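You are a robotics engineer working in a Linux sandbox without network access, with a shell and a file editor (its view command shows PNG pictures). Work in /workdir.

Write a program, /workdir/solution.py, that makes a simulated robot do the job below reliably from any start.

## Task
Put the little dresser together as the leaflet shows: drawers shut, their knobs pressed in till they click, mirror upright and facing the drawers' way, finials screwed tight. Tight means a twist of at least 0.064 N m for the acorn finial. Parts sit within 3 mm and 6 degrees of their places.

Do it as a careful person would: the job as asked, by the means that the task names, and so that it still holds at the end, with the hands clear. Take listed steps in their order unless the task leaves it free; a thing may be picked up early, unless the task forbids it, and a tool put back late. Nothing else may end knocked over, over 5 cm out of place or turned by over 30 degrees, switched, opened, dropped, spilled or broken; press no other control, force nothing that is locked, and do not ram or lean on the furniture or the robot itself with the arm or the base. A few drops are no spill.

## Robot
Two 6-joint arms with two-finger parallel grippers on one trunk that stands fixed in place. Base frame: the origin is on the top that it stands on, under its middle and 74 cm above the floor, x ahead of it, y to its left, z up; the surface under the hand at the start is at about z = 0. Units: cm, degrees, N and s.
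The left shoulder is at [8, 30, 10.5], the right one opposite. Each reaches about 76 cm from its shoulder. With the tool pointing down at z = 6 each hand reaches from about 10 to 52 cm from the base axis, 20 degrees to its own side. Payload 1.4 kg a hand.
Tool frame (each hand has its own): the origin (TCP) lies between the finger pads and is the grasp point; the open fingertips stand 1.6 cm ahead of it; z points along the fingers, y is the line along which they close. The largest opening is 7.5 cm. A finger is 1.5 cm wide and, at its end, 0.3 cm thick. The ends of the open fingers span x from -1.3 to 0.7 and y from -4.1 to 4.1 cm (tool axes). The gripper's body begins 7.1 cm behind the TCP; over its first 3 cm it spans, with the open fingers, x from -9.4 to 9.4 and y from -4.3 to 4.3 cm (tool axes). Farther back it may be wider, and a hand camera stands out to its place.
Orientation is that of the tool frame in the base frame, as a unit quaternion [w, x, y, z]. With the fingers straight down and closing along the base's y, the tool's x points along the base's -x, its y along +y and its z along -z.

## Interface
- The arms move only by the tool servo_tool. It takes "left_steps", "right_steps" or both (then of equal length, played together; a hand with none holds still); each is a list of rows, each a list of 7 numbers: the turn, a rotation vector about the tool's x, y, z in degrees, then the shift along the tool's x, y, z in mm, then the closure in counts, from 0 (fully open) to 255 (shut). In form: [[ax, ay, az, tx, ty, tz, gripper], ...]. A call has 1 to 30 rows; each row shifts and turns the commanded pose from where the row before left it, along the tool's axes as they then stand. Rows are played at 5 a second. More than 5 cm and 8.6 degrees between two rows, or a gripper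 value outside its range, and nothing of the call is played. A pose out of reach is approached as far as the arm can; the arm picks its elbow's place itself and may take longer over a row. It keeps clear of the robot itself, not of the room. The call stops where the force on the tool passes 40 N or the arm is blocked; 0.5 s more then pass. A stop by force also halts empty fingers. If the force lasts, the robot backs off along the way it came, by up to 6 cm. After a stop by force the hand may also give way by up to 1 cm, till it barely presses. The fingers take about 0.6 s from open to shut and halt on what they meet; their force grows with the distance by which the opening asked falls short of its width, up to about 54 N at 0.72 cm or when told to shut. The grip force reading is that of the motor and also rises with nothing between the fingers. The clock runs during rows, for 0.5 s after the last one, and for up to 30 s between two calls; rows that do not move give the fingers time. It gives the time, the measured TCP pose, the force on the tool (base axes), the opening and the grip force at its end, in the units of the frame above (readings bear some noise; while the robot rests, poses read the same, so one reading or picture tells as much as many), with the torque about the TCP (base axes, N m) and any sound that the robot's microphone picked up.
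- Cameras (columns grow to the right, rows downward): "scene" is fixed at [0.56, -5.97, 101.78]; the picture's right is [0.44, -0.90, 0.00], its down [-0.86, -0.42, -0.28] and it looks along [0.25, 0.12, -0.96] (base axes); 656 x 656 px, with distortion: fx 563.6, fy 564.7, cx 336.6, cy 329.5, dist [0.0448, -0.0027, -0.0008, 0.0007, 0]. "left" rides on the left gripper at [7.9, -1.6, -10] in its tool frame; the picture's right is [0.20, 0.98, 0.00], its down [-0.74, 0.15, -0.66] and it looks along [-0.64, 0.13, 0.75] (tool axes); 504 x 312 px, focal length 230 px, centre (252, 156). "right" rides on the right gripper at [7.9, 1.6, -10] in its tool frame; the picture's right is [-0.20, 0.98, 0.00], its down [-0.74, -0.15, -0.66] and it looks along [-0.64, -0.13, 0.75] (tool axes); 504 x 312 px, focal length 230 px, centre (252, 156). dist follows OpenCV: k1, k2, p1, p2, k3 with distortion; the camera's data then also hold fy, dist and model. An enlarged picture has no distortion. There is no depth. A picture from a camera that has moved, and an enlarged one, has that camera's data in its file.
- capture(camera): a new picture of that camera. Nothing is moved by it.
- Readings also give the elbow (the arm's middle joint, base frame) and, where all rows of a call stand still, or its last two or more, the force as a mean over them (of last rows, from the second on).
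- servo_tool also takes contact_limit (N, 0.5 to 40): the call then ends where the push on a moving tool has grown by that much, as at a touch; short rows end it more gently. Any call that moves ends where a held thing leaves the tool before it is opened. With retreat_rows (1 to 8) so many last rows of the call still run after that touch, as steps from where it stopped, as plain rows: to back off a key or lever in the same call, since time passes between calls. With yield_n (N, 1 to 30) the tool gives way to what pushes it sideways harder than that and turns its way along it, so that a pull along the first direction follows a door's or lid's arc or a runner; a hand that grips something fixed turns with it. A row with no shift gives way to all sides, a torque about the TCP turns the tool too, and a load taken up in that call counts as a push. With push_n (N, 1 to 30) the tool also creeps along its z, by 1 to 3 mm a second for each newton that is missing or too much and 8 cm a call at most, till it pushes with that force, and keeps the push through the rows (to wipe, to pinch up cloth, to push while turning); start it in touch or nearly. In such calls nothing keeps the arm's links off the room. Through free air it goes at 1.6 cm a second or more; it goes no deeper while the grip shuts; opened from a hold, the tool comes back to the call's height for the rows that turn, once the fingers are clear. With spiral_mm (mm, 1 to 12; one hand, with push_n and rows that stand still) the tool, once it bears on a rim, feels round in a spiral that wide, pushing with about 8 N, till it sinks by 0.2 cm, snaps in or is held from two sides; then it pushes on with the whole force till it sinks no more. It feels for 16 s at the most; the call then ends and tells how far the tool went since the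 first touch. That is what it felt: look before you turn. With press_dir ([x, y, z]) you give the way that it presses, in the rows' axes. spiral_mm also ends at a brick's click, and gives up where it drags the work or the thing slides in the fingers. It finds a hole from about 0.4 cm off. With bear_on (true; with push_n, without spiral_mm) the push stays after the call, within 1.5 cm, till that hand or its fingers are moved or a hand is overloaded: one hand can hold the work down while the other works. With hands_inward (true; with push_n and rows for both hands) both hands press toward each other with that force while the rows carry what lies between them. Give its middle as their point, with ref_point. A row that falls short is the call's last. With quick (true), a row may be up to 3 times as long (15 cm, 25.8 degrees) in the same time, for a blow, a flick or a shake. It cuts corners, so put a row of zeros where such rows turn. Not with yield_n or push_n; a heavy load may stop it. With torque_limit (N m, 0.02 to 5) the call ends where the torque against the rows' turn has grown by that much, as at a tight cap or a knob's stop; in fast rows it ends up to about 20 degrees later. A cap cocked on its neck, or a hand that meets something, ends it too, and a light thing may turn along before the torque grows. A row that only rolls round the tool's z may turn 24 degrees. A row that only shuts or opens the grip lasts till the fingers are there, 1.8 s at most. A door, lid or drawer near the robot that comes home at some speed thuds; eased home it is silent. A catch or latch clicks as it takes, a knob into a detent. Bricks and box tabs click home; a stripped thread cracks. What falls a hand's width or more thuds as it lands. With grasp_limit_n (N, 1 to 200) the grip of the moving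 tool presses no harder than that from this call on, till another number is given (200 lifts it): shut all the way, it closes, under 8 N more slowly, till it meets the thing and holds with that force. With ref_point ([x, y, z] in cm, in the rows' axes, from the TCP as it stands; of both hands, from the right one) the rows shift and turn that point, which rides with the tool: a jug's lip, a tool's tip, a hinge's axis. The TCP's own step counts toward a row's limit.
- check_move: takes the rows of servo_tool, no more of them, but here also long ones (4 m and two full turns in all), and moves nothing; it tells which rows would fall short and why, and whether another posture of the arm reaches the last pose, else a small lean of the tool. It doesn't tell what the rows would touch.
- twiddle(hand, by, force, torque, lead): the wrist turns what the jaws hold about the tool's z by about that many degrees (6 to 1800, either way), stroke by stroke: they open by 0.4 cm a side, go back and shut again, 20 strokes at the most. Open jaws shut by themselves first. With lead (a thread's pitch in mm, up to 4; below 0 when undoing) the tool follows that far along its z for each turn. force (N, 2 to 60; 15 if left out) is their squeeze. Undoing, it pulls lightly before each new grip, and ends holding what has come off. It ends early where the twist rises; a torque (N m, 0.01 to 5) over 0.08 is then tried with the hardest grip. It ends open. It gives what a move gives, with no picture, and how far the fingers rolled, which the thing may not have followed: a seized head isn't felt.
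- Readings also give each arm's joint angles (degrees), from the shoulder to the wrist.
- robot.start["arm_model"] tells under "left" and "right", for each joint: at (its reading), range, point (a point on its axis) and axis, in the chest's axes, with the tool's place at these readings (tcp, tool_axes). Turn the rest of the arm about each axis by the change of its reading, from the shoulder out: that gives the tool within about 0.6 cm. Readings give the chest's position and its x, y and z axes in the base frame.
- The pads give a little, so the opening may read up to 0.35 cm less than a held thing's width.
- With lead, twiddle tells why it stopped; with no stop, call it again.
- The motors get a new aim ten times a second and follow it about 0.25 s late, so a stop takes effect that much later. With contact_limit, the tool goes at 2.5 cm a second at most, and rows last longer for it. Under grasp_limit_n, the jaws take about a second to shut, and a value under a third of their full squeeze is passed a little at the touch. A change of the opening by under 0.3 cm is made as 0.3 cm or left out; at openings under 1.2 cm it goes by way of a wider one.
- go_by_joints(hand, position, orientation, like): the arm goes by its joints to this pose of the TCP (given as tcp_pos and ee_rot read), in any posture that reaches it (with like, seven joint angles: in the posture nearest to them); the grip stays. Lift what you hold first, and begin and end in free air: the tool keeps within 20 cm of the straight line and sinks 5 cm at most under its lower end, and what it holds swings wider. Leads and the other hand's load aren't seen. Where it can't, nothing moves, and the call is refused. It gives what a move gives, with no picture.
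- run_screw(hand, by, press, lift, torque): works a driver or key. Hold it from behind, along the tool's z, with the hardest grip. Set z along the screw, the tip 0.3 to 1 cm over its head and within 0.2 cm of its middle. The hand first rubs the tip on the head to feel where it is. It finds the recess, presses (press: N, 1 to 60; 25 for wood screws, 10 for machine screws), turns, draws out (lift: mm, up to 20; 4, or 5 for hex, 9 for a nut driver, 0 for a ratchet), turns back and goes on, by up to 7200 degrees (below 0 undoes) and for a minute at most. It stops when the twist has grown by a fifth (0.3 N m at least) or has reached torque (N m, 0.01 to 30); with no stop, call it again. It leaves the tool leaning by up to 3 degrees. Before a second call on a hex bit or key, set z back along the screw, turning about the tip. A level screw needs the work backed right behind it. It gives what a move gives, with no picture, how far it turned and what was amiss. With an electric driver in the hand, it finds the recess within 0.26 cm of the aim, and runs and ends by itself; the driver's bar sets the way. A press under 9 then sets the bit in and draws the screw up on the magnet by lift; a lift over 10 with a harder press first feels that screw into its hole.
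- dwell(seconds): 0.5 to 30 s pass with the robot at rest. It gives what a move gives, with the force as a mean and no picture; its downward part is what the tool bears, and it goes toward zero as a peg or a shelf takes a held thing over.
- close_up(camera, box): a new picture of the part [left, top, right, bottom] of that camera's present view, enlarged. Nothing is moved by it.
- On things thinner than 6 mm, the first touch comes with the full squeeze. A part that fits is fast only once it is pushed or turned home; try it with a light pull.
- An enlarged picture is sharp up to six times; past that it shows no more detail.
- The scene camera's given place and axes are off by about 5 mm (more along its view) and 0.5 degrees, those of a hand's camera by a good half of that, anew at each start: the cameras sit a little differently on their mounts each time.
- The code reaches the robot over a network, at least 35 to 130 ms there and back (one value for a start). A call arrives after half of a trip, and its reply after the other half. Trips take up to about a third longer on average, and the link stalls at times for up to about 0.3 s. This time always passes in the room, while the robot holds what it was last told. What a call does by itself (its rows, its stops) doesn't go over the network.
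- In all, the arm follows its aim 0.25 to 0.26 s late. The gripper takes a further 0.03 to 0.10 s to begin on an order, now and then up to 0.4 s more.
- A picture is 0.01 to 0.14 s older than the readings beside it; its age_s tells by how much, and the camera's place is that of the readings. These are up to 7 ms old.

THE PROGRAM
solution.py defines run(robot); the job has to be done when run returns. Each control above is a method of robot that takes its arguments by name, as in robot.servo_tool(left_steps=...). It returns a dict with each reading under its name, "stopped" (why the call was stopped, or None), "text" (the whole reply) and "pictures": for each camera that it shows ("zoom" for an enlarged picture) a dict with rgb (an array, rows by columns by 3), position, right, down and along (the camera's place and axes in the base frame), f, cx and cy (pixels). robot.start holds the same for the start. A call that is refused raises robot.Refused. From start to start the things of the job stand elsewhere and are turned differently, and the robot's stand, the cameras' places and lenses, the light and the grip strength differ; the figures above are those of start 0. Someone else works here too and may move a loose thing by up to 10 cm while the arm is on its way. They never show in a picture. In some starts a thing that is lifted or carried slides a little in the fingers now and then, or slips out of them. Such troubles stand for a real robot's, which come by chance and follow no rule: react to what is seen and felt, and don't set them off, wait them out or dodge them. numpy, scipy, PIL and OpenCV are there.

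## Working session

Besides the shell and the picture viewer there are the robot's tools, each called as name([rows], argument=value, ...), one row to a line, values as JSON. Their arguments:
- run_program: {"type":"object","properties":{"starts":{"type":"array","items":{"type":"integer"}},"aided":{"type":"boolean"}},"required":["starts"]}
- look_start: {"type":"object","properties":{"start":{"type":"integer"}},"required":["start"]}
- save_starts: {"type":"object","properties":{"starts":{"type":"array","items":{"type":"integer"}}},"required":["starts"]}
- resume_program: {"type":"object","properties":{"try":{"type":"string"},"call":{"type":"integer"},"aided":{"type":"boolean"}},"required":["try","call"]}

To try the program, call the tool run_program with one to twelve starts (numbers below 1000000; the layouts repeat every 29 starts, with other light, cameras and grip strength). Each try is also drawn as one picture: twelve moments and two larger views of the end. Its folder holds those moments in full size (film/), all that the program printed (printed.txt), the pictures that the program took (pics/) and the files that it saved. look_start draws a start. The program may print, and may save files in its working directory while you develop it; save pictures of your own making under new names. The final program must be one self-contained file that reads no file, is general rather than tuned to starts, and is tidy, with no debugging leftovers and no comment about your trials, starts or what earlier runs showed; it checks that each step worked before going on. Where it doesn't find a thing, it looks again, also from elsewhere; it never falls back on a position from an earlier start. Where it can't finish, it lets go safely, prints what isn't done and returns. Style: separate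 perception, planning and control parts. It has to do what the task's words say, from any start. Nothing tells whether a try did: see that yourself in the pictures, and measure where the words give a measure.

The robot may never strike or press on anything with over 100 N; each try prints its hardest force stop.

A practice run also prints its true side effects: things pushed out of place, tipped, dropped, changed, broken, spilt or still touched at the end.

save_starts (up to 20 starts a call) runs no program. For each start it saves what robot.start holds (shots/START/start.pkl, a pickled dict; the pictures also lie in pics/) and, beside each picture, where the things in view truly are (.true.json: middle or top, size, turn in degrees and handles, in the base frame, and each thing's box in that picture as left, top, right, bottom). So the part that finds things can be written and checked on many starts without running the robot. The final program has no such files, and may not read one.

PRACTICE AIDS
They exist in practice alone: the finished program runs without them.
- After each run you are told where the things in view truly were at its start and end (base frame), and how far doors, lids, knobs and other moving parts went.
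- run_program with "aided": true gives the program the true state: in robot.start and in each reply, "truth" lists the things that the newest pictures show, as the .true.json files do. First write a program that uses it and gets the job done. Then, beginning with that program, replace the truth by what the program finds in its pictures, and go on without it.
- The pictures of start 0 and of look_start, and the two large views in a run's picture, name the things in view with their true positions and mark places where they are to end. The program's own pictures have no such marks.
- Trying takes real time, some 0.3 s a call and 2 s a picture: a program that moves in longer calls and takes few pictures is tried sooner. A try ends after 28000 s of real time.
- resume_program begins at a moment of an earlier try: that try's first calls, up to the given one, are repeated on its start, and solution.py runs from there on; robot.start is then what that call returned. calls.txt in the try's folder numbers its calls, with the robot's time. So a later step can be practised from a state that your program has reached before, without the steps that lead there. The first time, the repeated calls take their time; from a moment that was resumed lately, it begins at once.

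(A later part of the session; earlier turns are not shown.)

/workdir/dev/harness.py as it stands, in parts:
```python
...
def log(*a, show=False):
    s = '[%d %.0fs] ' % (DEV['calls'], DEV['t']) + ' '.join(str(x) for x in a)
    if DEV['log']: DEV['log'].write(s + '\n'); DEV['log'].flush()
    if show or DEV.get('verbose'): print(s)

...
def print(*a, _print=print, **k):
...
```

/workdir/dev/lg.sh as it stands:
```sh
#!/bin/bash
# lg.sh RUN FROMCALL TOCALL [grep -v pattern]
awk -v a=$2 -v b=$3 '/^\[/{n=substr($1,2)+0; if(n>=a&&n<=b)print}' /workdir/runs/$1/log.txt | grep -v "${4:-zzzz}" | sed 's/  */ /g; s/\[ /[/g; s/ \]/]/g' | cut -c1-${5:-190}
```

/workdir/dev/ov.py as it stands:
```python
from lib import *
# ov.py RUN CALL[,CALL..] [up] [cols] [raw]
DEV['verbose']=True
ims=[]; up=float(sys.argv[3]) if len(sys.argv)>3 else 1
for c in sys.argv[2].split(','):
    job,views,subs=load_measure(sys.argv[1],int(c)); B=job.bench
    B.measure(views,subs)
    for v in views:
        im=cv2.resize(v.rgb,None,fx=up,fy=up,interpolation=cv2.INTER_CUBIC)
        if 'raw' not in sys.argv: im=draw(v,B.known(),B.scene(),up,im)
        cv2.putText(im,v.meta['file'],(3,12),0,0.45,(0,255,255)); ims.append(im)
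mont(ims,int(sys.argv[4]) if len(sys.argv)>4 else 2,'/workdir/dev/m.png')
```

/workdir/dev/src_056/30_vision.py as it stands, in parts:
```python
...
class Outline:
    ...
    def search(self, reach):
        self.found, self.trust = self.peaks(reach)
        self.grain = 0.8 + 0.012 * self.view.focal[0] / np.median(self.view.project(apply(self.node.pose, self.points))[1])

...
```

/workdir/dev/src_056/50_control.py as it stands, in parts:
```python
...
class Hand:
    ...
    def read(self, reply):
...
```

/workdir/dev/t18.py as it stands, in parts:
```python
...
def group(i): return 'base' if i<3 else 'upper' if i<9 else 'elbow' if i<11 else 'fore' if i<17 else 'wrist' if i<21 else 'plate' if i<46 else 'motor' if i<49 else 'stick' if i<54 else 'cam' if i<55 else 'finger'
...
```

```bash
cd /workdir; dev/lg.sh 058_start411 340 470 'zzzz' 200 | grep -v measure | head -90
```

```text
[341 541s] check knob in 0.08 tip 0.08 aside [0.22 -0. -0.1] turn [0.2 5.1 0.7]
[343 545s] glide left want [-1.08 -0.46 0.23 1.2 0.75 1.24] left [-0.39 0.49 -0.2 -0.29 0.25 0.15] err [-0.14 -0.24 -0.07]
[344 547s] glide left want [-1.99 1.6 3.57 -8.9 5.47 -1.26] left [-0.09 0.14 0.1 -0.59 0.17 -0.29] err [0. -0.06 0.01]
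[346 547s] check knob in -0.27 tip -0.27 aside [-0.43 -0. -0.06] turn [-1.3 2.5 -0.1]
[347 550s] glide left want [-1.08 0.99 2.28 -6.75 2.07 -3.06] left [0.15 0.37 0.18 -0.62 -0.2 -0.16] err [0.06 -0.01 -0.21]
[348 551s] glide left want [0.15 0.37 0.18 -0.62 -0.2 -0.16] left [-0.15 0.29 -0.45 1.74 0.19 0.98] err [-0.1 0.12 -0.27]
[349 553s] glide left want [-0.15 0.29 -0.45 1.74 0.19 0.98] left [0.15 0.06 0.16 0.68 0.1 0.61] err [0.05 0.28 -0.25]
[351 553s] check knob in -0.38 tip -0.38 aside [-0. -0. 0.2] turn [-0.9 1.1 -0.2]
[352 555s] glide left want [-0.04 0.33 2.17 -4.92 0.37 -2.52] left [0.27 0.51 0.6 -0.22 0.25 0.1] err [0.14 0.44 -0.54]
[353 556s] glide left want [0.27 0.51 0.6 -0.22 0.25 0.1] left [-0.03 0.52 0.37 0.71 0.35 0.41] err [-0.03 0.44 -0.62]
[354 558s] glide left want [-0.03 0.52 0.37 0.71 0.35 0.41] left [0.07 0.52 0.27 0.74 0.35 0.33] err [0.04 0.43 -0.57]
[356 558s] check knob in -0.43 tip -0.43 aside [0.35 -0. 0.64] turn [-0.2 0.5 -1.4]
[357 562s] glide left want [1.28 1.15 1.46 -4.04 -0.58 -2.96] left [0.9 0.92 -0.01 1.33 1.56 0.22] err [0.71 0.96 -0.68]
[358 566s] press left [2. -0.4 -0.] (0.1, 14) moved [0.4 0.13 0.04] turned [-2.8 0.3 -1.3]
[359 569s] press left [2. -0.4 -0.] (0.25, 14) moved [0.07 0.11 0.03] turned [-3.1 0.3 -0.8]
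[360 573s] press left [2. -0.4 -0.] (0.45, 14) moved [-0.04 -0.04 0.07] turned [-3.2 0.1 -0.9]
[362 573s] check knob in -0.00 tip -0.00 aside [0.71 -0. 0.83] turn [0.4 0.4 -3.1]
[364 576s] glide left want [-0.94 -0.44 0.19 1.02 0.8 0.92] left [-0.41 0.07 -0.18 0.05 -0.81 -1.13] err [-0.34 -0.31 -0.07]
[365 578s] glide left want [-0.47 2.68 -0.34 -0.94 0.36 -2.59] left [0.17 1.36 0.56 1.92 -0.25 0.95] err [-0.08 0.74 -1.58]
[366 579s] glide left want [0.17 1.36 0.56 1.92 -0.25 0.95] left [-0.13 1.25 0.49 1.93 -0.16 0.9] err [-0.24 0.63 -1.48]
[367 581s] glide left want [-0.13 1.25 0.49 1.93 -0.16 0.9] left [0.16 0.73 0.28 2.03 -0.05 0.68] err [-0.02 0.63 -1.07]
[369 581s] check knob in -0.04 tip -0.04 aside [0.95 -0. 1.34] turn [-0.4 -1.7 -2.7]
[370 584s] glide left want [0.26 0.94 1.11 0.71 -1.18 -0.31] left [-0.21 0.98 0.72 1.32 -0.82 -0.35] err [-0.37 0.52 -1.4]
[371 585s] glide left want [-0.21 0.98 0.72 1.32 -0.82 -0.35] left [0.1 0.98 0.16 2.72 -0.37 -0.02] err [-0.12 0.69 -1.39]
[372 587s] glide left want [0.1 0.98 0.16 2.72 -0.37 -0.02] left [-0.29 0.99 -0.17 3.27 -0.03 -0.11] err [-0.28 0.58 -1.32]
[374 587s] check knob in -0.02 tip -0.02 aside [0.99 -0. 1.3] turn [-0.2 -1.3 -4.4]
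[375 590s] glide left want [-0.15 1.3 0.22 2.11 -0.08 -1.1] left [0.15 1.33 0.13 2.18 -0.09 -1.09] err [-0.01 0.73 -1.44]
[376 592s] glide left want [0.15 1.33 0.13 2.18 -0.09 -1.09] left [-0.16 1.33 0.13 2.04 -0.09 -0.98] err [-0.18 0.6 -1.4]
[378 594s] AIM ANEW left [-0.06 1.95 0.33 2.3 0. -1.] -> [0.06 -4.3 -0.62 -5.39 0. 0.]
[378 594s] TROUBLE knob 1: a move was stopped: stopped in row 5 (left hand): the force on the tool passed its limit at 41 N (the readings are from after the stop); the commanded pose is now the measur
[381 598s] REPLY ['right hand out of reach, approached as far as the arm can: row 2 (row 2: joint 4 at its end (1 is at the shoulder); short by 0.5 cm and 0.0 degrees)'] None ['stops so far']
[382 599s] AIM ANEW right [0. 0. 1.14 -1.77 -0.31 0.] -> [0. 0. 0. -0.37 -0.01 0.]
[382 599s] near limit right [33.7 27. -25.7 -2.7 14.5 1.4]
[383 601s] glide right want [0. 1.19 -6.43 5.23 0. -0.] left [-0.02 3.95 -6.8 6.1 0.04 -0.] err [0. -0. 0.59]
[389 601s] review che 0.72/622 kno 0.68/171 rai 0.83/192 pos 0.48/366 pos 0.70/367 mir 0.68/1079 fin 0.91/51 fin 0.75/48 [] cpu 1.5
[389 601s] TROUBLE knob 1: there is no place for the knob < put_knob fetch pick_up
[397 607s] review che 0.71/612 kno 0.70/163 rai 0.83/193 pos 0.51/322 pos 0.71/362 mir 0.67/1081 fin 0.91/51 fin 0.72/47 [] cpu 1.4
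[397 607s] TROUBLE knob 1: there is no place for the knob < put_knob fetch pick_up
[405 612s] review che 0.73/612 kno 0.69/175 rai 0.84/187 pos 0.49/338 pos 0.71/360 mir 0.66/1076 fin 0.91/50 fin 0.73/51 [] cpu 1.5
[405 612s] TROUBLE knob 1: there is no place for the knob < put_knob fetch pick_up
[413 618s] review che 0.72/617 kno 0.69/171 rai 0.83/185 pos 0.49/353 pos 0.70/364 mir 0.67/1069 fin 0.91/51 fin 0.75/53 [] cpu 1.4
[413 618s] TROUBLE knob 1: there is no place for the knob < put_knob fetch pick_up
[413 618s] FAILED knob 1 Trouble('knob 1 failed')
[413 618s] Traceback (most recent call last):
[413 618s] end pics 199 cpu 133 wall 1497
```

```bash
cd /workdir; cat src/45_planner.py
```

```text
LIFT = 3.2
REST = np.array([0.0, -28.0, 22.0, -24.0, 0.0, 0.0])

# The table, the arms' foot plates and the wall in the base frame; what stands behind the board in its frame.
FURNITURE = np.vstack([MAST, [((-30, -90, -9), (110, 90, 0)), ((1, 20, 0), (9.5, 40, 0.5)), ((1, -40, 0), (9.5, -20, 0.5)),
                              ((-30, 44.5, 0), (110, 90, 90))]])
BACKDROP = np.array([((-50, 15.8, 0), (-10, 40, 11.5))]
                    + [((-12, 15.8 + step, 0), (48, 40, 2.67 * (step + 1))) for step in range(10)], float)
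# The room in which the hung mirror's lower half swings, in the chest's frame.
MIRROR_SWING = np.array([((-6.7, -0.3, CHEST_TOP), (6.7, 4.5, 14.0)), ((-6.7, 0.6, 14.0), (6.7, 3.6, 17.0))])


class Choice:
    """A hand, a grip, and the part's poses when it is taken and when it is let go."""

    def __init__(self, score, hand, grip, start, end):
        self.score, self.hand, self.grip, self.start, self.end = score, hand, grip, start, end


def best_of(choices):
    return max(choices, key=lambda choice: choice.score, default=None)


class Planner:
    """Chooses grips, viewpoints and routes among the things on the bench."""

    SPARE = 1.4

    def __init__(self, bench):
        self.bench, self.hands, self.failures = bench, bench.link.hands, []

    def failed(self, hand, tools):
        """How often things have gone wrong for a hand at about each of some poses of its tool."""
        return sum((np.linalg.norm(tools[..., :3, 3] - tool[:3, 3], axis=-1) < 2)
                   & (np.sum(tools[..., :3, :3] * tool[:3, :3], (-1, -2)) > 1 + 2 * np.cos(np.radians(14)))
                   for other, tool in self.failures if other is hand)

    def obstacles(self, without=()):
        bench, held = self.bench, [hand.load for hand in self.hands]
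        found = [(np.eye(4), FURNITURE), (bench.board.pose, BACKDROP)]
        if not bench.chest.known:
            found.append((bench.board.pose, np.array([((-18, -17, 0), (18, 15, 9.5))], float)))
        if bench.swings(bench.mirror) and bench.mirror not in without:
            found.append((bench.chest.pose, MIRROR_SWING))
        return found + [(part.pose, part.kind.boxes) for part in bench.known() if part not in without and part not in held]

    def room(self, hand, gap=None, without=(), touchable=(), alone=False):
        """The room for a hand as it is now. With alone, it is empty and the other arm is taken to be at rest."""
        resting = hand.other.body.guarded(REST[None], 4.0)[0]
        others, guarded = (resting, resting) if alone else (hand.other.bulk(), hand.other.as_read())
        load = None if alone or not hand.load else moved_beads(hand.load.local[None], hand.load.kind.beads)[0]
        return Room(hand.body, self.obstacles(tuple(without) + tuple(touchable)), others, hand.gap if gap is None else gap,
                    load, [(part.pose, part.kind.boxes) for part in touchable], hand.offsets, guarded)

    def rate(self, hand, part, grips, frames, present=False, ample=0.6, least=3.0):
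        """How well each grip suits each of some poses of the part; below zero, not at all.

        Present, it lies there now. Ample is the gap wished for, least the slack needed; below zero, the tool may lean."""
        tools = np.array(frames)[None] @ np.array([grip.tool for grip in grips]).reshape(-1, 1, 4, 4)
        slack = hand.slack(tools)
        widths = np.broadcast_to(np.array([grip.width for grip in grips])[:, None], slack.shape)
        scores = np.full(slack.shape, -99.0)
        for width in np.unique(widths):
            chosen = (widths == width) & (slack > least) & (tools[..., 2, 2] < 0.1)
            if chosen.any():
                room = self.room(hand, width + self.SPARE, alone=True, without=[part] * (not present or part.kind.turned))
                gaps = room.clearance(hand.reach(tools[chosen]))
                if present:
                    fingers = moved_beads(tools[chosen], finger_beads(width - PAD_GIVE))
                    gaps = np.minimum(gaps, box_gaps(fingers, self.obstacles([part])))
                scores[chosen] = np.where(gaps > ample / 10, 3 + 0.6 * np.minimum(gaps / ample, 1) + np.minimum(slack[chosen], 15) / 30, -99)
        far = np.linalg.norm(tools[..., :2, 3] - hand.kinematics.points[0, :2], axis=-1)
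        scores -= part.kind.turned * tools[..., 2, 1] ** 2 + 0.15 * (1 + tools[..., 2, 2]) + far / 60
        return scores - 1.4 * self.failed(hand, tools)

    @staticmethod
    def spun(part, frame, lying):
        """The poses that are as good as a given one. A turned part that lies is taken from its sides."""
        if not part.kind.turned:
            return [frame]
        if not lying or abs(frame[2, 2]) > 0.9:
            return [frame @ turn(EZ, spin) for spin in range(0, 360, 15)]
        level = np.degrees(np.arctan2(frame[2, 1], frame[2, 0]))
        return [frame @ turn(EZ, level + half + lean) for half in (0, 180) for lean in (0, -15, 15, -30, 30)]

    def takings(self, hand, part, grips, start=None):
        """Those grips with which a hand can take and lift a part where it lies, or at a start; with their scores and poses."""
        starts = self.spun(part, part.pose if start is None else start, True)
        scores = self.rate(hand, part, grips, starts, start is None)
        usable = np.flatnonzero(scores.max(1) > 0)
        lifted = self.rate(hand, part, [grips[i] for i in usable], shift(z=LIFT + 0.6) @ starts, ample=1.6, least=-2.0)
        return {grips[i]: (row.max(), starts[row.argmax()]) for i, row in zip(usable, np.minimum(scores[usable], lifted)) if row.max() > 0}

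    def endings(self, hand, part, grips, ends, setting_down=False):
        """Each of the grips that suits all of some poses of a part, with its score and the last of those poses."""
        variants = [self.spun(part, end, setting_down) for end in ends]
        least = 7.0 if part.kind is FINIAL and not setting_down else 3.0
        total = np.min([self.rate(hand, part, grips, frames, least=least) for frames in variants], 0)
        return [(grips[index], total[index, variant], variants[-1][variant]) for index, variant in zip(*np.nonzero(total > 0))]

    @staticmethod
    def paired(hand, takings, endings, liking=None):
        """Choices that join a taking with an ending. Liking rates the tool's last pose; far below zero, it rules it out."""
        choices = [Choice(score + takings[grip][0] - grip.cost + (liking(end @ grip.tool) if liking else 0), hand, grip, takings[grip][1], end)
                   for grip, score, end in endings if grip in takings]
        return [choice for choice in choices if choice.score > -9]

    def choose(self, part, ends, hands, liking=None):
        """The best way to take a part from where it lies through other poses, if any, with one grip; or None."""
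        choices = []
        for hand in hands:
            takings = self.takings(hand, part, part.kind.grips)
            endings = self.endings(hand, part, list(takings), ends) if ends else [(grip, *found) for grip, found in takings.items()]
            choices += self.paired(hand, takings, endings, liking)
        return best_of(choices)

    def pick_corner(self, hand, seat):
        """Lets that corner of a held part lead which suits the arm best."""
        def ease(lean):
            seat.lean = lean
            tool = seat.tool(seat.depth + 0.6, 1, 1)
            return hand.slack(tool) + 5 * min(room.clearance(hand.kinematics.solve(tool))[0], 1)

        room = self.room(hand, alone=True)
        seat.lean = max([seat.lean * (a, b, 1) for a in (1, -1) for b in (1, -1)], key=ease)

    def go_on(self, hand, ends, liking=None, setting_down=False):
        """The best way for a hand to bring its load through some poses with the grip that it has; or None."""
        grip = copy.copy(hand.load.kind.grips[0])
        grip.tool, grip.width = inverse(hand.load.local), hand.gap + 0.1
        return best_of(self.paired(hand, {grip: (0, None)}, self.endings(hand, hand.load, [grip], ends, setting_down), liking))

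    def drop_off(self, hand):
        """Where a hand can set its load down with the grip that it has; or None."""
        for places in self.places(hand.load):
            choice = best_of(filter(None, (self.go_on(hand, [shift(z=3) @ place, place], None, True) for place in places)))
            if choice:
                return choice.end
        return None

    def swing(self, hand, finial, gap):
        """The widest clockwise swing of a hand about a finial, as poses of the tool about the middle of its head."""
        room, head, best = self.room(hand, gap, without=[finial], alone=True), apply(finial.pose, finial.kind.head), []
        for tilt in (45, 52, 60):
            poses = np.array([turn(EZ, -spin) @ Grip(np.zeros(3), EY, -tilt, 1.0, 0, 0).tool for spin in range(0, 360, 5)])
            joints = hand.kinematics.solve(pose(head) @ poses)
            free = (hand.slack(pose(head) @ poses) > 7) & (np.abs(joints[:, 4]) < 70)
            free[free] = room.clearance(joints[free]) > 0.3
            for start in np.flatnonzero(free & ~np.roll(free, 1)):
                best = max(best, list(np.roll(poses, -start, 0)[:np.argmin(np.roll(free, -start))]), key=len)
        return best

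    def places(self, part, zones=()):
        """Lists of poses in which a part can be set down outside some zones: in its holders, then on each open spot."""
        bench, kind = self.bench, part.kind
        others = [(other.pose, other.kind.boxes) for other in bench.known() if other not in (part, bench.board)]
        spots = sorted(itertools.product((0, -6, 6, -13, 13, -20, 20, -27, 27, -33, 33), (-12.5, -7, -1, 5, 11)),
                       key=lambda spot: abs(spot[0]) + 0.6 * spot[1])
        groups = [([home for other, home, *_ in KIT if other is kind and kind is not POST], 0.5, others)]
        groups += [([shift(x, y, BOARD_TOP) @ attitude for attitude in kind.headings(45)], 2.4,
                    others + [(bench.board.pose, BOARD.boxes[1:])]) for x, y in spots]
        for homes, margin, obstacles in groups:
            frames = bench.board.pose @ np.reshape(homes, (-1, 4, 4))
            spheres = moved_beads(frames, kind.beads)
            free = (box_gaps(spheres, obstacles) > margin) & (box_gaps(spheres, zones) > 0) & bench.support(spheres[..., :3]).all(1)
            yield [frame for frame in frames[free] if np.max(distance(frame, part.pose) / np.array([1, 20])) > 1]

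    def station(self, part, ends=None, hands=(), liking=None, zones=()):
        """How to move a part to a place outside some zones, from which one of some hands can bring it to its ends; or None."""
        kind = part.kind
        here = {hand: self.takings(hand, part, kind.grips + kind.rough_grips) for hand in self.hands}
        there = {hand: self.endings(hand, part, kind.grips, ends) for hand in hands}
        for places in self.places(part, zones) if any(here.values()) else []:
            choices = []
            for place in places:
                first = best_of(choice for hand, takings in here.items() for choice in self.paired(
                    hand, takings, self.endings(hand, part, list(takings), [shift(z=3) @ place, place], True)))
                second = first and best_of(choice for hand, endings in there.items() for choice in self.paired(
                    hand, self.takings(hand, part, list({ending[0]: 0 for ending in endings}), place), endings, liking))
                if second or first and not hands:
                    first.score += second.score if second else 0
                    choices.append(first)
            if choices:
                return best_of(choices)
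        return None

    def sweep(self, part):
        """A hand, and two poses of its shut fingers that push a lying finial to where it is easier to take; or None."""
        best = (-np.inf, None)
        for hand in self.hands:
            for gap, start, end in self._pushes(hand, part):
                moved = (end - start)[:3, 3] - 1.5 * unit((end - start)[:3, 3])
                grips = sum(len(self.takings(taker, part, part.kind.grips, pose(moved) @ part.pose)) for taker in self.hands)
                away = min(norm(part.middle + moved / 2 - taker.kinematics.points[0]) for taker in self.hands)
                score = 2 * gap + np.log1p(grips) + away - 1.4 * self.failed(hand, start)
                best = max(best, (score, (hand, np.array([start, end]))), key=lambda entry: entry[0])
        return best[1]

    def _pushes(self, hand, part):
        """For each way in which a hand can push a lying finial: the gap left round the hand, and its first and last pose."""
        def free(turns, gaps, place):
            tools = pose(place) @ turns
            reached = hand.slack(tools) > 4
            gaps = np.minimum(gaps[reached], room.clearance(hand.kinematics.solve(tools[reached])))
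            return turns[reached][gaps > 0.15], gaps[gaps > 0.15]

        room, low = self.room(hand, 0.0, without=[part], alone=True), part.middle - 0.45 * EZ
        bases = np.vstack([arm.spheres()[0][:2] for arm in self.hands])
        turns = np.array([tool_at((0, 0, 0), heading, tilt) @ turn(EZ, roll) @ pose(-FINGERTIP)
                          for heading in range(0, 360, 10) for tilt in range(0, 56, 5) for roll in range(0, 360, 15)])
        fitting = free(turns, np.full(len(turns), 9.0), low)
        for way in [turn(EZ, yaw)[:3, 0] for yaw in range(0, 360, 15)]:
            some, found = fitting, None
            for place in (low - 2.8 * way, low - 2.8 * way + 2 * EZ, low - 1.4 * way):
                some = free(*some, place)
            for along in (0.2, 1.2, 2.2, 3.2):
                track = np.r_[part.middle + (along + 1.5) * way, 0.9][None]
                some = free(*free(*some, low + along * way), low + along * way + 2 * EZ)
                if not len(some[0]) or min(box_gaps(track[None], room.obstacles)[0], bead_gaps(track, bases)) < 0:
                    break
                found = some[1].max(), *(pose(low + far * way) @ some[0][some[1].argmax()] for far in (-2.8, along))
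            if found:
                yield found

    def vantage(self, hand, points, spheres=np.zeros((2, 0, 4)), **wishes):
        """A posture, clear of some spheres, from which a hand's camera sees some points; or None."""
        target, kinematics = np.mean(points, 0), hand.kinematics
        bearing = np.degrees(np.arctan2(*(target - kinematics.points[0])[1::-1]))
        turns = np.array([turn(EZ, bearing + heading) @ turn(EX, lean) @ tool_at((0, 0, 0), 0, tilt)
                          for heading in range(-120, 121, 15) for lean in (-30, 0, 30) for tilt in range(-30, 61, 15)])
        spots = apply(hand.camera.local, [far * unit((right, down, 1)) for far in (18, 22, 27, 34)
                                          for right in (-0.5, 0, 0.5) for down in (-0.38, -0.15)])
        tools = np.repeat(turns, len(spots), 0)
        tools[:, :3, 3] = target - np.einsum('nab,mb->nma', turns[:, :3, :3], spots).reshape(-1, 3)
        joints = np.vstack([hand.posture, kinematics.solve(tools)])
        moves = np.abs(joints - hand.posture).max(1)
        scores = np.where(joints[:, 2] > -45, 0.15 * (moves < 0.1) - moves / 300, np.nan)
        room = self.room(hand)
        room.reserve(*spheres)
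        return self._best_view(hand, room, joints, scores, points, spheres[0], **wishes)

    def brace(self, hand, seat, spheres, force, blind=2.0, across=None):
        """A posture in which a hand's shut fingers bear on the chest's top and its camera sees a seat.

        For a seat in the front, the fingers stand behind it, so that a push there cannot turn the chest."""
        chest, frontal = self.bench.chest, abs(seat.way_in[2]) < 0.5
        line = apply(inverse(chest.pose), seat.entry)[0] * frontal
        spots = [(line + aside, y, CHEST_TOP) for aside in (0, -2.5, 2.5, -5, 5, -8, 8, -10, 10) for y in (-3.5, -1.5, 0.3, 3.4, 4.5)
                 if abs(line + aside) < (10.5 if y < -1 or y > 4 else 6) and (frontal or y < -1)]
        turns = [turn(EZ, heading) @ turn(EX, lean) @ tool_at((0, 0, 0), 0, tilt) for heading in range(0, 360, 15)
                 for lean in range(-30, 31, 10) for tilt in range(-30, 31, 10)]
        tools = np.array([chest.pose @ pose(spot) @ turned @ pose(-FINGERTIP) for spot in spots for turned in turns])
        joints = hand.kinematics.solve(tools)
        scores = -0.3 * frontal * np.repeat(np.abs(np.array(spots)[:, 0] - line), len(turns)) - 4 * (1 + tools[:, 2, 2])
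        scores -= 1.4 * self.failed(hand, tools)
        scores[hand.slack(tools) < 9] = np.nan
        room = self.room(hand, 0.0, touchable=[chest])
        room.force, toward = -force * EZ, seat.way_in if frontal else None
        room.reserve(*spheres)
        found = (self._best_view(hand, room, joints, scores, seat.landmarks(), spheres[0], across, toward, blind, margin)
                 for margin in (1.6, 1.0, 0.5))
        return next((posture for posture in found if posture is not None), None)

    def _best_view(self, hand, room, joints, scores, points, spheres, across=None, toward=None, blind=9.0, margin=1.6):
        """Of some postures with their scores, the free one with the best view of some points, past some spheres.

        The view is better near, at right angles to the directions across and along toward. Blind is the cost of none at all."""
        points, kinematics = np.asarray(points), hand.kinematics
        usable = (kinematics.slack(joints) > 3) & (joints[:, 1] > -35) & np.isfinite(scores)
        usable[usable] = room.roughly(joints[usable]) > margin + 0.2
        joints, scores = joints[usable], scores[usable]
        tools = kinematics.forward(joints)
        cameras = tools @ hand.camera.local
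        rays = points.mean(0) - cameras[:, :3, 3]
        far, rays = np.linalg.norm(rays, axis=1), unit(rays)
        right, down, ahead = np.einsum('nab,nma->bnm', cameras[:, :3, :3], points - cameras[:, None, :3, 3])
        outside = (np.abs(right) > 0.8 * ahead) | (np.abs(down + 0.2 * ahead) > 0.36 * ahead)
        scores = scores - far / 14 - blind * outside.mean(1) - 2 * (np.abs(joints[:, 0]) > 100)
        scores -= 0 if across is None else 1.5 * np.sum((rays @ unit(np.atleast_2d(across)).T) ** 2, 1)
        scores += 0 if toward is None else 1.5 * rays @ unit(toward)
        order, best = np.argsort(-scores)[:1500], (-np.inf, None)
        screens, fingers = np.vstack([*hand.other.spheres(), spheres]), finger_beads(room.gap)
        for batch in np.array_split(order, len(order) // 80 + 1):
            if len(batch) and scores[batch[0]] > best[0]:
                for index in batch[room.clearance(joints[batch]) > margin][::2]:
                    if scores[index] > best[0]:
                        hiding = np.vstack([screens, moved_beads(tools[index, None], fingers)[0]])
                        best = max(best, (scores[index] + 2.5 * (self._seen(cameras[index, :3, 3], points, hiding) - 1), index))
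        return None if best[1] is None else joints[best[1]]

    def _seen(self, eye, points, screens):
        """The share of the points that nothing hides from an eye."""
        far, rays = np.linalg.norm(points - eye, axis=1), unit(points - eye)
        standing = [part for part in self.bench.known() if part not in [hand.load for hand in self.hands]]
        return np.mean(np.minimum(cast(standing, eye, rays)[0] + 0.5, screened(screens, eye, rays)) > far)

    def work_zones(self, route):
        """The room that the chest sweeps along a route, and that the hands need round it at the end."""
        frames = [self.bench.chest.pose] + route
        return [(frame, np.array([((-12.3, -6.6, -1), (12.3, 6.6, 9))])) for frame in frames[::2]] + [
            (frames[-1], np.array([((-14.5, -17.5, -1), (14.5, 8.5, 9))]))]

    def chest_route(self):
        """Poses that lead the chest, clear of the kit, to where both arms can work on it; none if it is there."""
        bench, board = self.bench, self.bench.board.pose
        local = inverse(board) @ bench.chest.pose
        now = np.r_[local[:2, 3], yaw_of(local)]
        ahead = float(np.clip(apply(inverse(board), (35, board[1, 3], 0))[1], -3, 7))
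        outline = np.array([(x, y, 1.5, 0) for x in np.linspace(-11.4, 11.4, 17) for y in np.linspace(-5.7, 5.7, 9)
                            if abs(x) > 11 or abs(y) > 5.5])
        obstacles = [(part.pose, part.kind.boxes) for part in bench.known() if bench.board in part.chain()]

        def frames(states):
            return np.array([board @ flat(x, y, BOARD_TOP, yaw) for x, y, yaw in states])

        def leg(a, b):
            return list(np.linspace(a, b, int(max(norm(b[:2] - a[:2]) / 0.7, abs(b[2] - a[2]) / 4)) + 2)[1:])

        def cramped(states):
            return 10 * np.sum(1.2 - box_gaps(moved_beads(frames(states), outline), obstacles, 1.2))

        def unhandy(state):
            return 0.3 * abs(state[0]) + cramped([state])

        goal = min((np.array([x, ahead, 0.0]) for x in (0, -1, -2, -3)), key=unhandy)
        if abs(now[2]) < 6 and abs(now[0] - goal[0]) < 2 and -0.8 < now[1] - goal[1] < 2 and unhandy(now) < unhandy(goal) + 1.5:
            return []
        routes = []
        for yaw in {0.0, 360.0 * np.sign(now[2]) * (abs(now[2]) > 140)}:
            for x, y in itertools.product((-3, -1.5, 0, 1.5), (-3, 0, 3)):
                for share in (0.0, 0.4):
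                    marks = [now, np.r_[x, y, now[2] + share * (yaw - now[2]) / 2], np.r_[x, y, yaw - share * (yaw - now[2]) / 2],
                             np.r_[goal[:2], yaw]]
                    routes.append(sum((leg(a, b) for a, b in zip(marks, marks[1:])), []))
            routes.append(leg(now, np.r_[goal[:2], yaw]))
        return list(frames(min(routes, key=lambda states: len(states) + 2 * cramped(states[::2]))))

    def drag(self, route):
        """The hand and grip that can lead the chest farthest along a route, with the poses that it reaches."""
        chest, best = self.bench.chest, (0, None)
        grips = [grip for grip in chest.kind.grips if grip.tool[2, 2] < -0.999 and grip.tool[2, 3] > 9.3]
        for hand, grip in itertools.product(self.hands, grips):
            tools = np.array([chest.pose] + route) @ grip.tool
            gaps = self.room(hand, grip.width + self.SPARE, without=[chest], alone=True).clearance(hand.kinematics.solve(tools))
            slack = hand.slack(tools)
            count = int(np.argmin(np.r_[(gaps > 1.0) & (slack > 5), False])) - 1
            score = count + min(gaps[:count + 1].min(initial=9), 3) / 6 + min(slack[:count + 1].min(initial=40), 40) / 80
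            if count > 0 and score > best[0]:
                best = score, Choice(score, hand, grip, chest.pose, route[:count])
        return best[1]
```

```bash
cd /workdir/dev; python3 ov.py 058_start411 194,296,369 2>&1 | tail -3; python3 -c "
from PIL import Image; print(Image.open('m.png').size)"
```

```text
[0 0s]   measure 3 knob ev 0.83/336 mv 0.35/1.1 drawer ev 0.70/226 mv 0.22/0.4 chest ev 0.71/354 mv 0.01/0.1 hands 0.22/0.3 0.25/0.5 cpu 1.1
[0 0s]   measure 4 knob ev 0.44/589 mv 0.79/3.5 drawer ev 0.78/551 mv 0.46/2.0 chest ev 0.71/510 mv 0.06/0.2 hands 0.14/0.3 0.21/0.2 cpu 2.4
[0 0s]   measure 2 knob ev 0.78/509 mv 0.42/1.3 drawer ev 0.78/388 mv 0.04/0.1 chest ev 0.81/197 mv 0.00/0.0 hands 0.40/0.7 0.01/0.0 cpu 1.1
(1008, 1560)
```

View /workdir/dev/m.png

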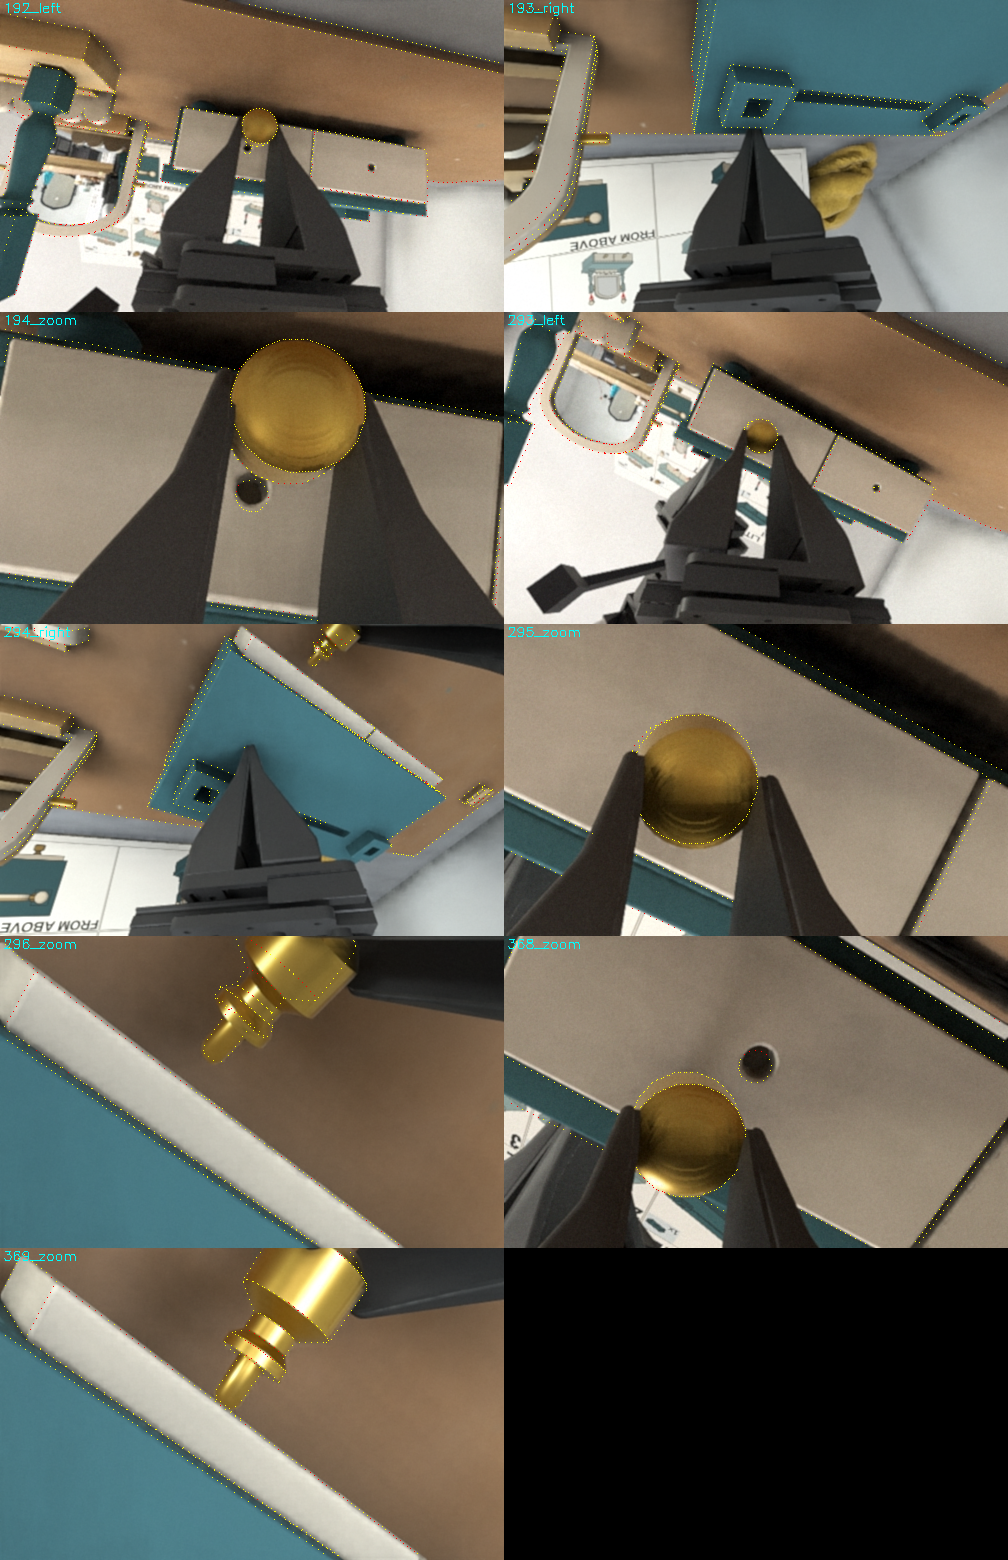

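```bash
cd /workdir; cat > dev/st_knob2.py <<'EOF'
import re,glob,sys
for f in sorted(glob.glob('/workdir/runs/05[0-9]_start*/log.txt')):
    lines=open(f).read().split('\n')
    seq=[];n=0;step=''
    for l in lines:
        m=re.search(r'== (.*)',l)
        if m:
            if seq: print(f.split('/')[-2][:3]+f.split('/')[-2][9:],step[-1],' '.join(seq))
            seq=[];step=m.group(1)
        m=re.search(r'measure (\d)',l)
        if m: n=int(m.group(1))
        if not step.startswith('knob'): continue
        if re.search(r'press left',l): pressed=True; seq.append('p') if not seq or seq[-1]!='p' else None
        m=re.search(r'check knob in +(-?[\d.]+).*aside \[(.*?)\]',l)
        if m:
            v=float(m.group(1)); a=[float(x) for x in m.group(2).split()]
            if v>-0.12 or (seq and seq[-1]=='p'): seq.append(f'{v:.2f}'+('!' if n in(1,3) else '')+(f'({(a[0]**2+a[2]**2)**.5:.2f})' if a[0]**2+a[2]**2>0.06 else ''))
        if 'TROUBLE' in l: seq.append('T')
        if 'snap' in l and (not seq or seq[-1]!='S'): seq.append('S')
    if seq: print(f.split('/')[-2][:3]+f.split('/')[-2][9:],step[-1],' '.join(seq))
EOF
python3 dev/st_knob2.py | cut -c1-170 | tail -96
```

```text
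05017 1 p 1.01 1.02 S 1.06 0.88
05017 2 p 0.83 0.92 0.97 S 1.02 0.75
0502 1 p -0.04!(0.62) p -0.07!(0.53) p 0.57! 0.75! S 0.85! 0.85!
0502 2 p 1.00! 1.02! 1.05! S 0.90! 0.74!
05020 1 p 0.44 0.46 S 0.58 0.70
05020 2 p 0.66! 0.94! 0.97! 0.98! S 0.80! 0.77!
05021 1 p 0.58 0.76 S 0.84 0.89
05021 2 p 0.64 0.77 S 0.84 0.87
05023 1 p 0.75 0.77 S 0.87 0.87
05023 2 p 0.69 0.98 1.00 S 1.06 0.89
05025 1 p 0.56 0.76 S 0.86 0.71
05025 2 p 0.55! 0.78! S 0.88! 0.73!
05026 1 p 0.52! 0.53! 0.53! 0.54! 0.54! 0.54! 0.53! 0.53! T T p 0.76 0.76 S 0.87 0.89
05026 2 p -0.05(0.35) p 0.58 0.59 S 0.85 0.83
05027 1 p 0.72 0.77 0.59 S 0.65 0.74
05027 2 p 0.65 0.84 S 0.90 0.75
05028 1 p 0.58 0.79 S 0.87 0.88
05028 2 p 0.61 0.77 0.78 S 0.96 0.86
0509 1 p -0.01(0.48) p 0.62 0.81 0.79 S 0.88 0.84
0509 2 p 0.75 0.77 0.79 S 0.87 0.87
055203 1 p 0.60 0.78 0.80 S 0.86 0.89
055203 2 p 0.68! 0.68! S 1.06! 0.89!
055204 1 -0.07!(0.27) p 0.63!(0.48) 0.64!(0.46) 0.62!(0.46) 0.42!(0.60) 0.41!(0.58) 0.44!(0.56) 0.49!(0.51) T T p -0.06 p -0.06(0.27) p -0.06(0.26) p 0.70 0.81 0.78 S 0.8
055204 2 p 0.71! 0.72! S 1.03! 0.75!
055205 1 p 0.03! p -0.01! p -0.05!(0.33) p 0.68!(0.30) 0.74!(0.25) 0.74!(0.26) S 1.17!(0.25) 0.75!
055205 2 p 0.32! 0.56! S 0.94! 0.91!
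055207 1 p 0.62! 1.00! 1.03! S 1.12! 0.89!
055207 2 p 0.72 0.73 S 0.86 0.76
055208 1 T p -0.03!(0.50) p 0.72! 0.74! S 1.04! 0.75!
055208 2 T p 0.58 0.78 0.80 S 0.88 0.88
055209 1 p 0.62! 0.92! S 1.00! 0.74!
055209 2 p 0.76 0.76 S 0.85 0.86
055217 1 T p 0.60 0.74 0.75 S 0.83 0.85
055217 2 p 0.62 0.75 0.75 S 0.84 0.85
055223 1 p 0.73 0.79 S 0.88 0.88
055223 2 p 0.70 0.79 S 0.89 0.89 T
055226 1 p 0.74 0.76 S 0.86 0.90
055226 2 p 0.62 0.77 0.79 S 0.85 0.87
055228 1 p 0.09! p 0.76! 0.82! S 0.96! 0.72!
055228 2 p 0.52 0.78 0.80 S 0.88 0.88
055229 1 p 0.51 0.90 S 0.96 0.71
055229 2 p 0.73 0.75 S 0.84 0.86
055230 1 p 0.41! 0.72! S 1.12! 0.73!
055230 2 p 0.66 0.78 S 0.85 0.87
058409 1 p 0.87 0.75 S 0.84 0.73
058409 2 p 0.66! 0.96! 1.01! S 1.04! 0.82!
058411 1 p 0.34! 0.37! 0.39! 0.09! 0.21! 0.10! 0.32! T T p 0.42(0.44) p 0.65(0.47) p 0.08 p -0.00(1.09) -0.04(1.64) -0.02(1.63) T T T T T
058412 1 p 0.56! 0.74! S 0.87! 0.76!
058412 2 p 0.65 0.75 0.77 S 0.85 0.85
058415 1 p 0.51 0.93 S 0.98 0.91
058415 2 p 0.53! 0.89! S 0.97! 0.89!
058416 1 p 0.98! 0.92! S 1.07! 0.79!
058416 2 p 0.50 0.79 0.83 S 0.88 0.90
058417 1 p 0.47! 0.76! S 1.09! 0.91!
058417 2 p 0.76 0.77 S 0.85 0.87
058422 1 p 0.55 0.77 S 0.86 0.87
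058422 2 p 0.74 0.77 0.77 S 0.87 0.86
058427 1 p 0.74 0.77 0.78 S 0.86 0.87
058427 2 p 0.66 0.75 0.76 S 0.88 0.85
058428 1 p -0.04(0.60) p 0.07 p -0.05 p 0.38 0.76 S 0.95 1.04
058428 2 p 0.48! 0.84! S 0.96! 0.74!
058430 1 p 0.30! 0.32! 0.34! 0.33! 0.34! 0.35! 0.34! 0.34! 0.34! 0.33! T T p 0.93 0.96 S 1.04 0.96
058430 2 p 0.64! 1.01! 1.04! S 1.07! 0.90!
058431 1 p 0.75 0.79 S 0.92 0.86
058431 2 p 0.76 0.77 S 0.88 0.87
058434 1 p 0.74 0.95 S 1.03 0.88
058434 2 p 0.60! 0.91! 0.92! S 0.98! 0.74!
```

```bash
cd /workdir; cat dev/t70.py; cat dev/lib.py | head -70; grep -n "class Room" -A75 src/40_plan.py
```

```text
from lib import *
DEV['verbose']=False
for c in sys.argv[2].split(','):
  for d in (1,2,3,4,6):
    job,views,subs=load_measure(sys.argv[1],int(c)); B=job.bench
    b=B.chest.pose; r=inverse(B.chest.pose)@subs[0].pose
    for p in subs: p.loosen(d if p is B.chest else 1)
    B.measure(views,subs); f=DEV['fit']
    print(c,d,'chest moved',difference(b,B.chest.pose)[:3],'part rel',difference(r,inverse(B.chest.pose)@subs[0].pose)[:3],'ev %.2f/%d'%f.evidence(B.chest),'%.2f/%d'%f.evidence(subs[0]),'merit %.0f'%f.merit())
import sys,pickle,json,time,os,glob
sys.path.insert(0,'/workdir/dev')
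for _f in sorted(glob.glob('/workdir/src/*.py')): exec(compile(open(_f).read(),_f,'exec'))
OFFLINE=True
exec(compile(open('/workdir/dev/harness.py').read(),'/workdir/dev/harness.py','exec'))
from mont import mont
np.set_printoptions(precision=2,suppress=True,linewidth=200)
def campose(p):
    R=Rotation.from_matrix(np.c_[p['right'],p['down'],p['along']]).as_matrix(); return pose(p['position'],R)
def draw(view,nodes,scene,up=1,im=None):
    im=cv2.resize(view.rgb,None,fx=up,fy=up,interpolation=cv2.INTER_CUBIC) if im is None else im
    for n in nodes:
        o=Outline(view,n,scene,spacing=6/up,most=3000)
        if len(o.points)==0: continue
        for u in o.in_picture()[0]:
            x,y=np.round((u+0.5)*up-0.5).astype(int); im[y,x]=(255,255,0) if im[y,x].mean()<150 else (255,0,0)
    return im
MAKE={'little teal chest':'chest','little drawer':'drawer','scalloped rail':'rail','mirror post':'post','arched mirror':'mirror','brass drawer knob':'knob','acorn finial':'finial','dresser project board':'board'}
def truepose(t):
    k=MAKE[t['name']]; c=np.array(t['centre'],float); F=flat(*c,t['yaw'])
    if k=='board': return F@shift(z=-1.4)
    if k=='chest': return F@shift(z=-4.3)
    if k=='drawer': return F@turn(EX,-1.8)@shift(y=-4.3)
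    if k=='rail': return F@shift(z=-1.75)
    if k=='post': return F@shift(-0.5,0,-7.75)
    if k=='mirror': return F@shift(z=-7.2)
    if k=='knob': return F@turn(EX,-90)@shift(z=0.7)
    if k=='finial': return F@turn(EX,t['tilt'])@shift(z=-1.7)
def things(start):
    out=[]
    for c in ('scene','left','right'):
        for t in json.load(open(f'/workdir/shots/{start}/pics/000_{c}.true.json'))['things']:
            if t['name'] in MAKE and not any(t['centre']==o['centre'] and t['name']==o['name'] for o in out): out.append(t)
    return out
def why(room,q):
    arm,gr,fi,tools=room.body.spheres(np.atleast_2d(q),room.gap)
    for nm,s in (('arm',arm[:,4:]),('gripper',gr),('fingers',fi)):
        g=[round(float(box_gaps(s,[o])[0]),1) for o in room.obstacles]; print(nm,g,'other',bead_gaps(s,room.others).round(1),'self',bead_gaps(s,arm[:,:10]).round(1))
from PIL import Image
def load_measure(run,call):
    run=run if '/' in run else '/workdir/runs/'+run
    job,views,subjects=loads(open(f'{run}/m{call:04d}.pkl','rb').read(),None,None); DEV['job']=job
    for c in [h.camera for h in job.link.hands]+[job.bench.overhead]+[v.camera for v in views]: c.__dict__.setdefault('lights',[])
    for v in views:
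        m=dict(v.meta); m['rgb']=np.array(Image.open(f"{run}/pics/{m['file']}.png" if m['file'].startswith('000') else f"{run}/p{m['file']}.png").convert('RGB')); size=v.size
        View.__init__(v,m,v.camera,v.screens); v.meta=m
    return job,views,subjects
200:class Room:
201-    """What one arm has to keep clear of, for a given opening and load.
202-
203-    The robot guards itself by its readings, which lie offsets from the truth; guarded are the spheres that it sees.
204-    It also minds the commanded posture, which is another one where the fingertips are to press with a force."""
205-
206-    def __init__(self, body, obstacles, others, gap, load, touchable, offsets, guarded):
207-        self.body, self.obstacles, self.others, self.gap, self.load = body, obstacles, others, gap, load
208-        self.touchable, self.offsets, self.guarded, self.force = touchable, offsets, guarded, None
209-
210-    def reserve(self, spheres, guarded):
211-        """Leaves more room to the other arm, for what it is about to do."""
212-        self.others, self.guarded = np.vstack([self.others, spheres]), np.vstack([self.guarded, guarded])
213-
214-    def clearance(self, joints):
215-        """Least gap for each posture. The arm and the gripper's body are asked for more than fingers and load."""
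216-        joints = np.atleast_2d(joints)
217-        readings = joints - self.offsets.at(self.body.kinematics.forward(joints))
218-        slack = self.body.kinematics.slack(readings)
219-        result = np.minimum(slack, -1.0)
220-        valid = slack >= 0
221-        if valid.any():
222-            arm, gripper, fingers, tools = self.body.spheres(joints[valid], self.gap)
223-            if self.load is not None:
224-                fingers = np.concatenate([fingers, moved_beads(tools, self.load)], 1)
225-            hand, bulk = np.concatenate([gripper, fingers[:, ::3]], 1), np.concatenate([arm[:, 4:], gripper], 1)
226-            result[valid] = np.min([box_gaps(bulk, self.obstacles + self.touchable) - 0.3, box_gaps(fingers, self.obstacles),
227-                                    bead_gaps(hand, arm[:, :10]) + 0.3,
228-                                    bead_gaps(np.concatenate([arm, hand], 1), self.others) - 0.3], 0)
229-            valid &= result > 0
230-        if valid.any():
231-            read = readings[valid]
232-            result[valid] = np.minimum(result[valid], self._guard(read))
233-            if self.force is not None:
234-                result[valid] = np.minimum(result[valid], self._guard(read + self.body.kinematics.bending(read, self.force, FINGERTIP)))
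235-        return result
236-
237-    def _guard(self, readings):
238-        """The clearance that is left before the robot cuts a move short for its own sake."""
239-        spheres = self.body.guarded(readings, self.gap)
240-        hand = spheres[:, len(self.body.growth):]
241-        own = np.minimum(bead_gaps(hand, spheres[:, :10]), box_gaps(hand, [(np.eye(4), FEET)]))
242-        return np.min([1.7 * (bead_gaps(spheres, self.guarded) - 0.6), 1.5 * (box_gaps(spheres, [(np.eye(4), MAST)]) + 0.4),
243-                       3 * (own - 1.0)], 0)
244-
245-    def roughly(self, joints):
246-        """A quick upper limit to the clearance, from the far corners of the gripper alone."""
247-        corners = np.array([(0, 0, 1.3, 0.3), (8.7, self.body.camera_y, -10.9, 2.0), (-8.3, 0, -6.6, 1.4), (-4.4, 0, -19, 3.5)])
248-        spheres = moved_beads(self.body.kinematics.forward(joints), corners)
249-        return np.minimum(box_gaps(spheres, self.obstacles), bead_gaps(spheres, self.others[::2]))
250-
251-    def between(self, a, b, step=1.2):
252-        """Postures on the straight way through joint space, about a step (cm) apart."""
253-        count = int(np.abs(b - a) @ [0.8, 0.8, 0.6, 0.5, 0.35, 0.2] / step / 1.4) + 2
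254-        return np.linspace(a, b, count)
255-
256-    def passable(self, a, b, margin):
257-        postures = self.between(a, b)
258-        return all(len(part) == 0 or self.clearance(part).min() >= margin for part in (postures[3::6], postures))
259-
260-    def path(self, start, goal, margin):
261-        """Postures that lead from start to goal by straight moves with a margin all round, or None."""
262-        lines = []
263-        for end in (start, goal):
264-            way_out = self.way_out(end, margin)
265-            if way_out is None:
266-                return None
267-            lines.append([end] + list(self._line(end, np.linspace(0, 1, int(norm(way_out) + 1.99))[1:, None] * way_out)))
268-        middle = self._search(lines[0][-1], lines[1][-1], margin - 0.05)
269-        return None if middle is None else lines[0][:-1] + middle + lines[1][-2::-1]
270-
271-    def _line(self, joints, shifts):
272-        kinematics = self.body.kinematics
273-        tools = np.tile(kinematics.forward(joints), (len(shifts), 1, 1))
274-        tools[:, :3, 3] += shifts
275-        return kinematics.nearest(tools, self.offsets.at(tools))
```

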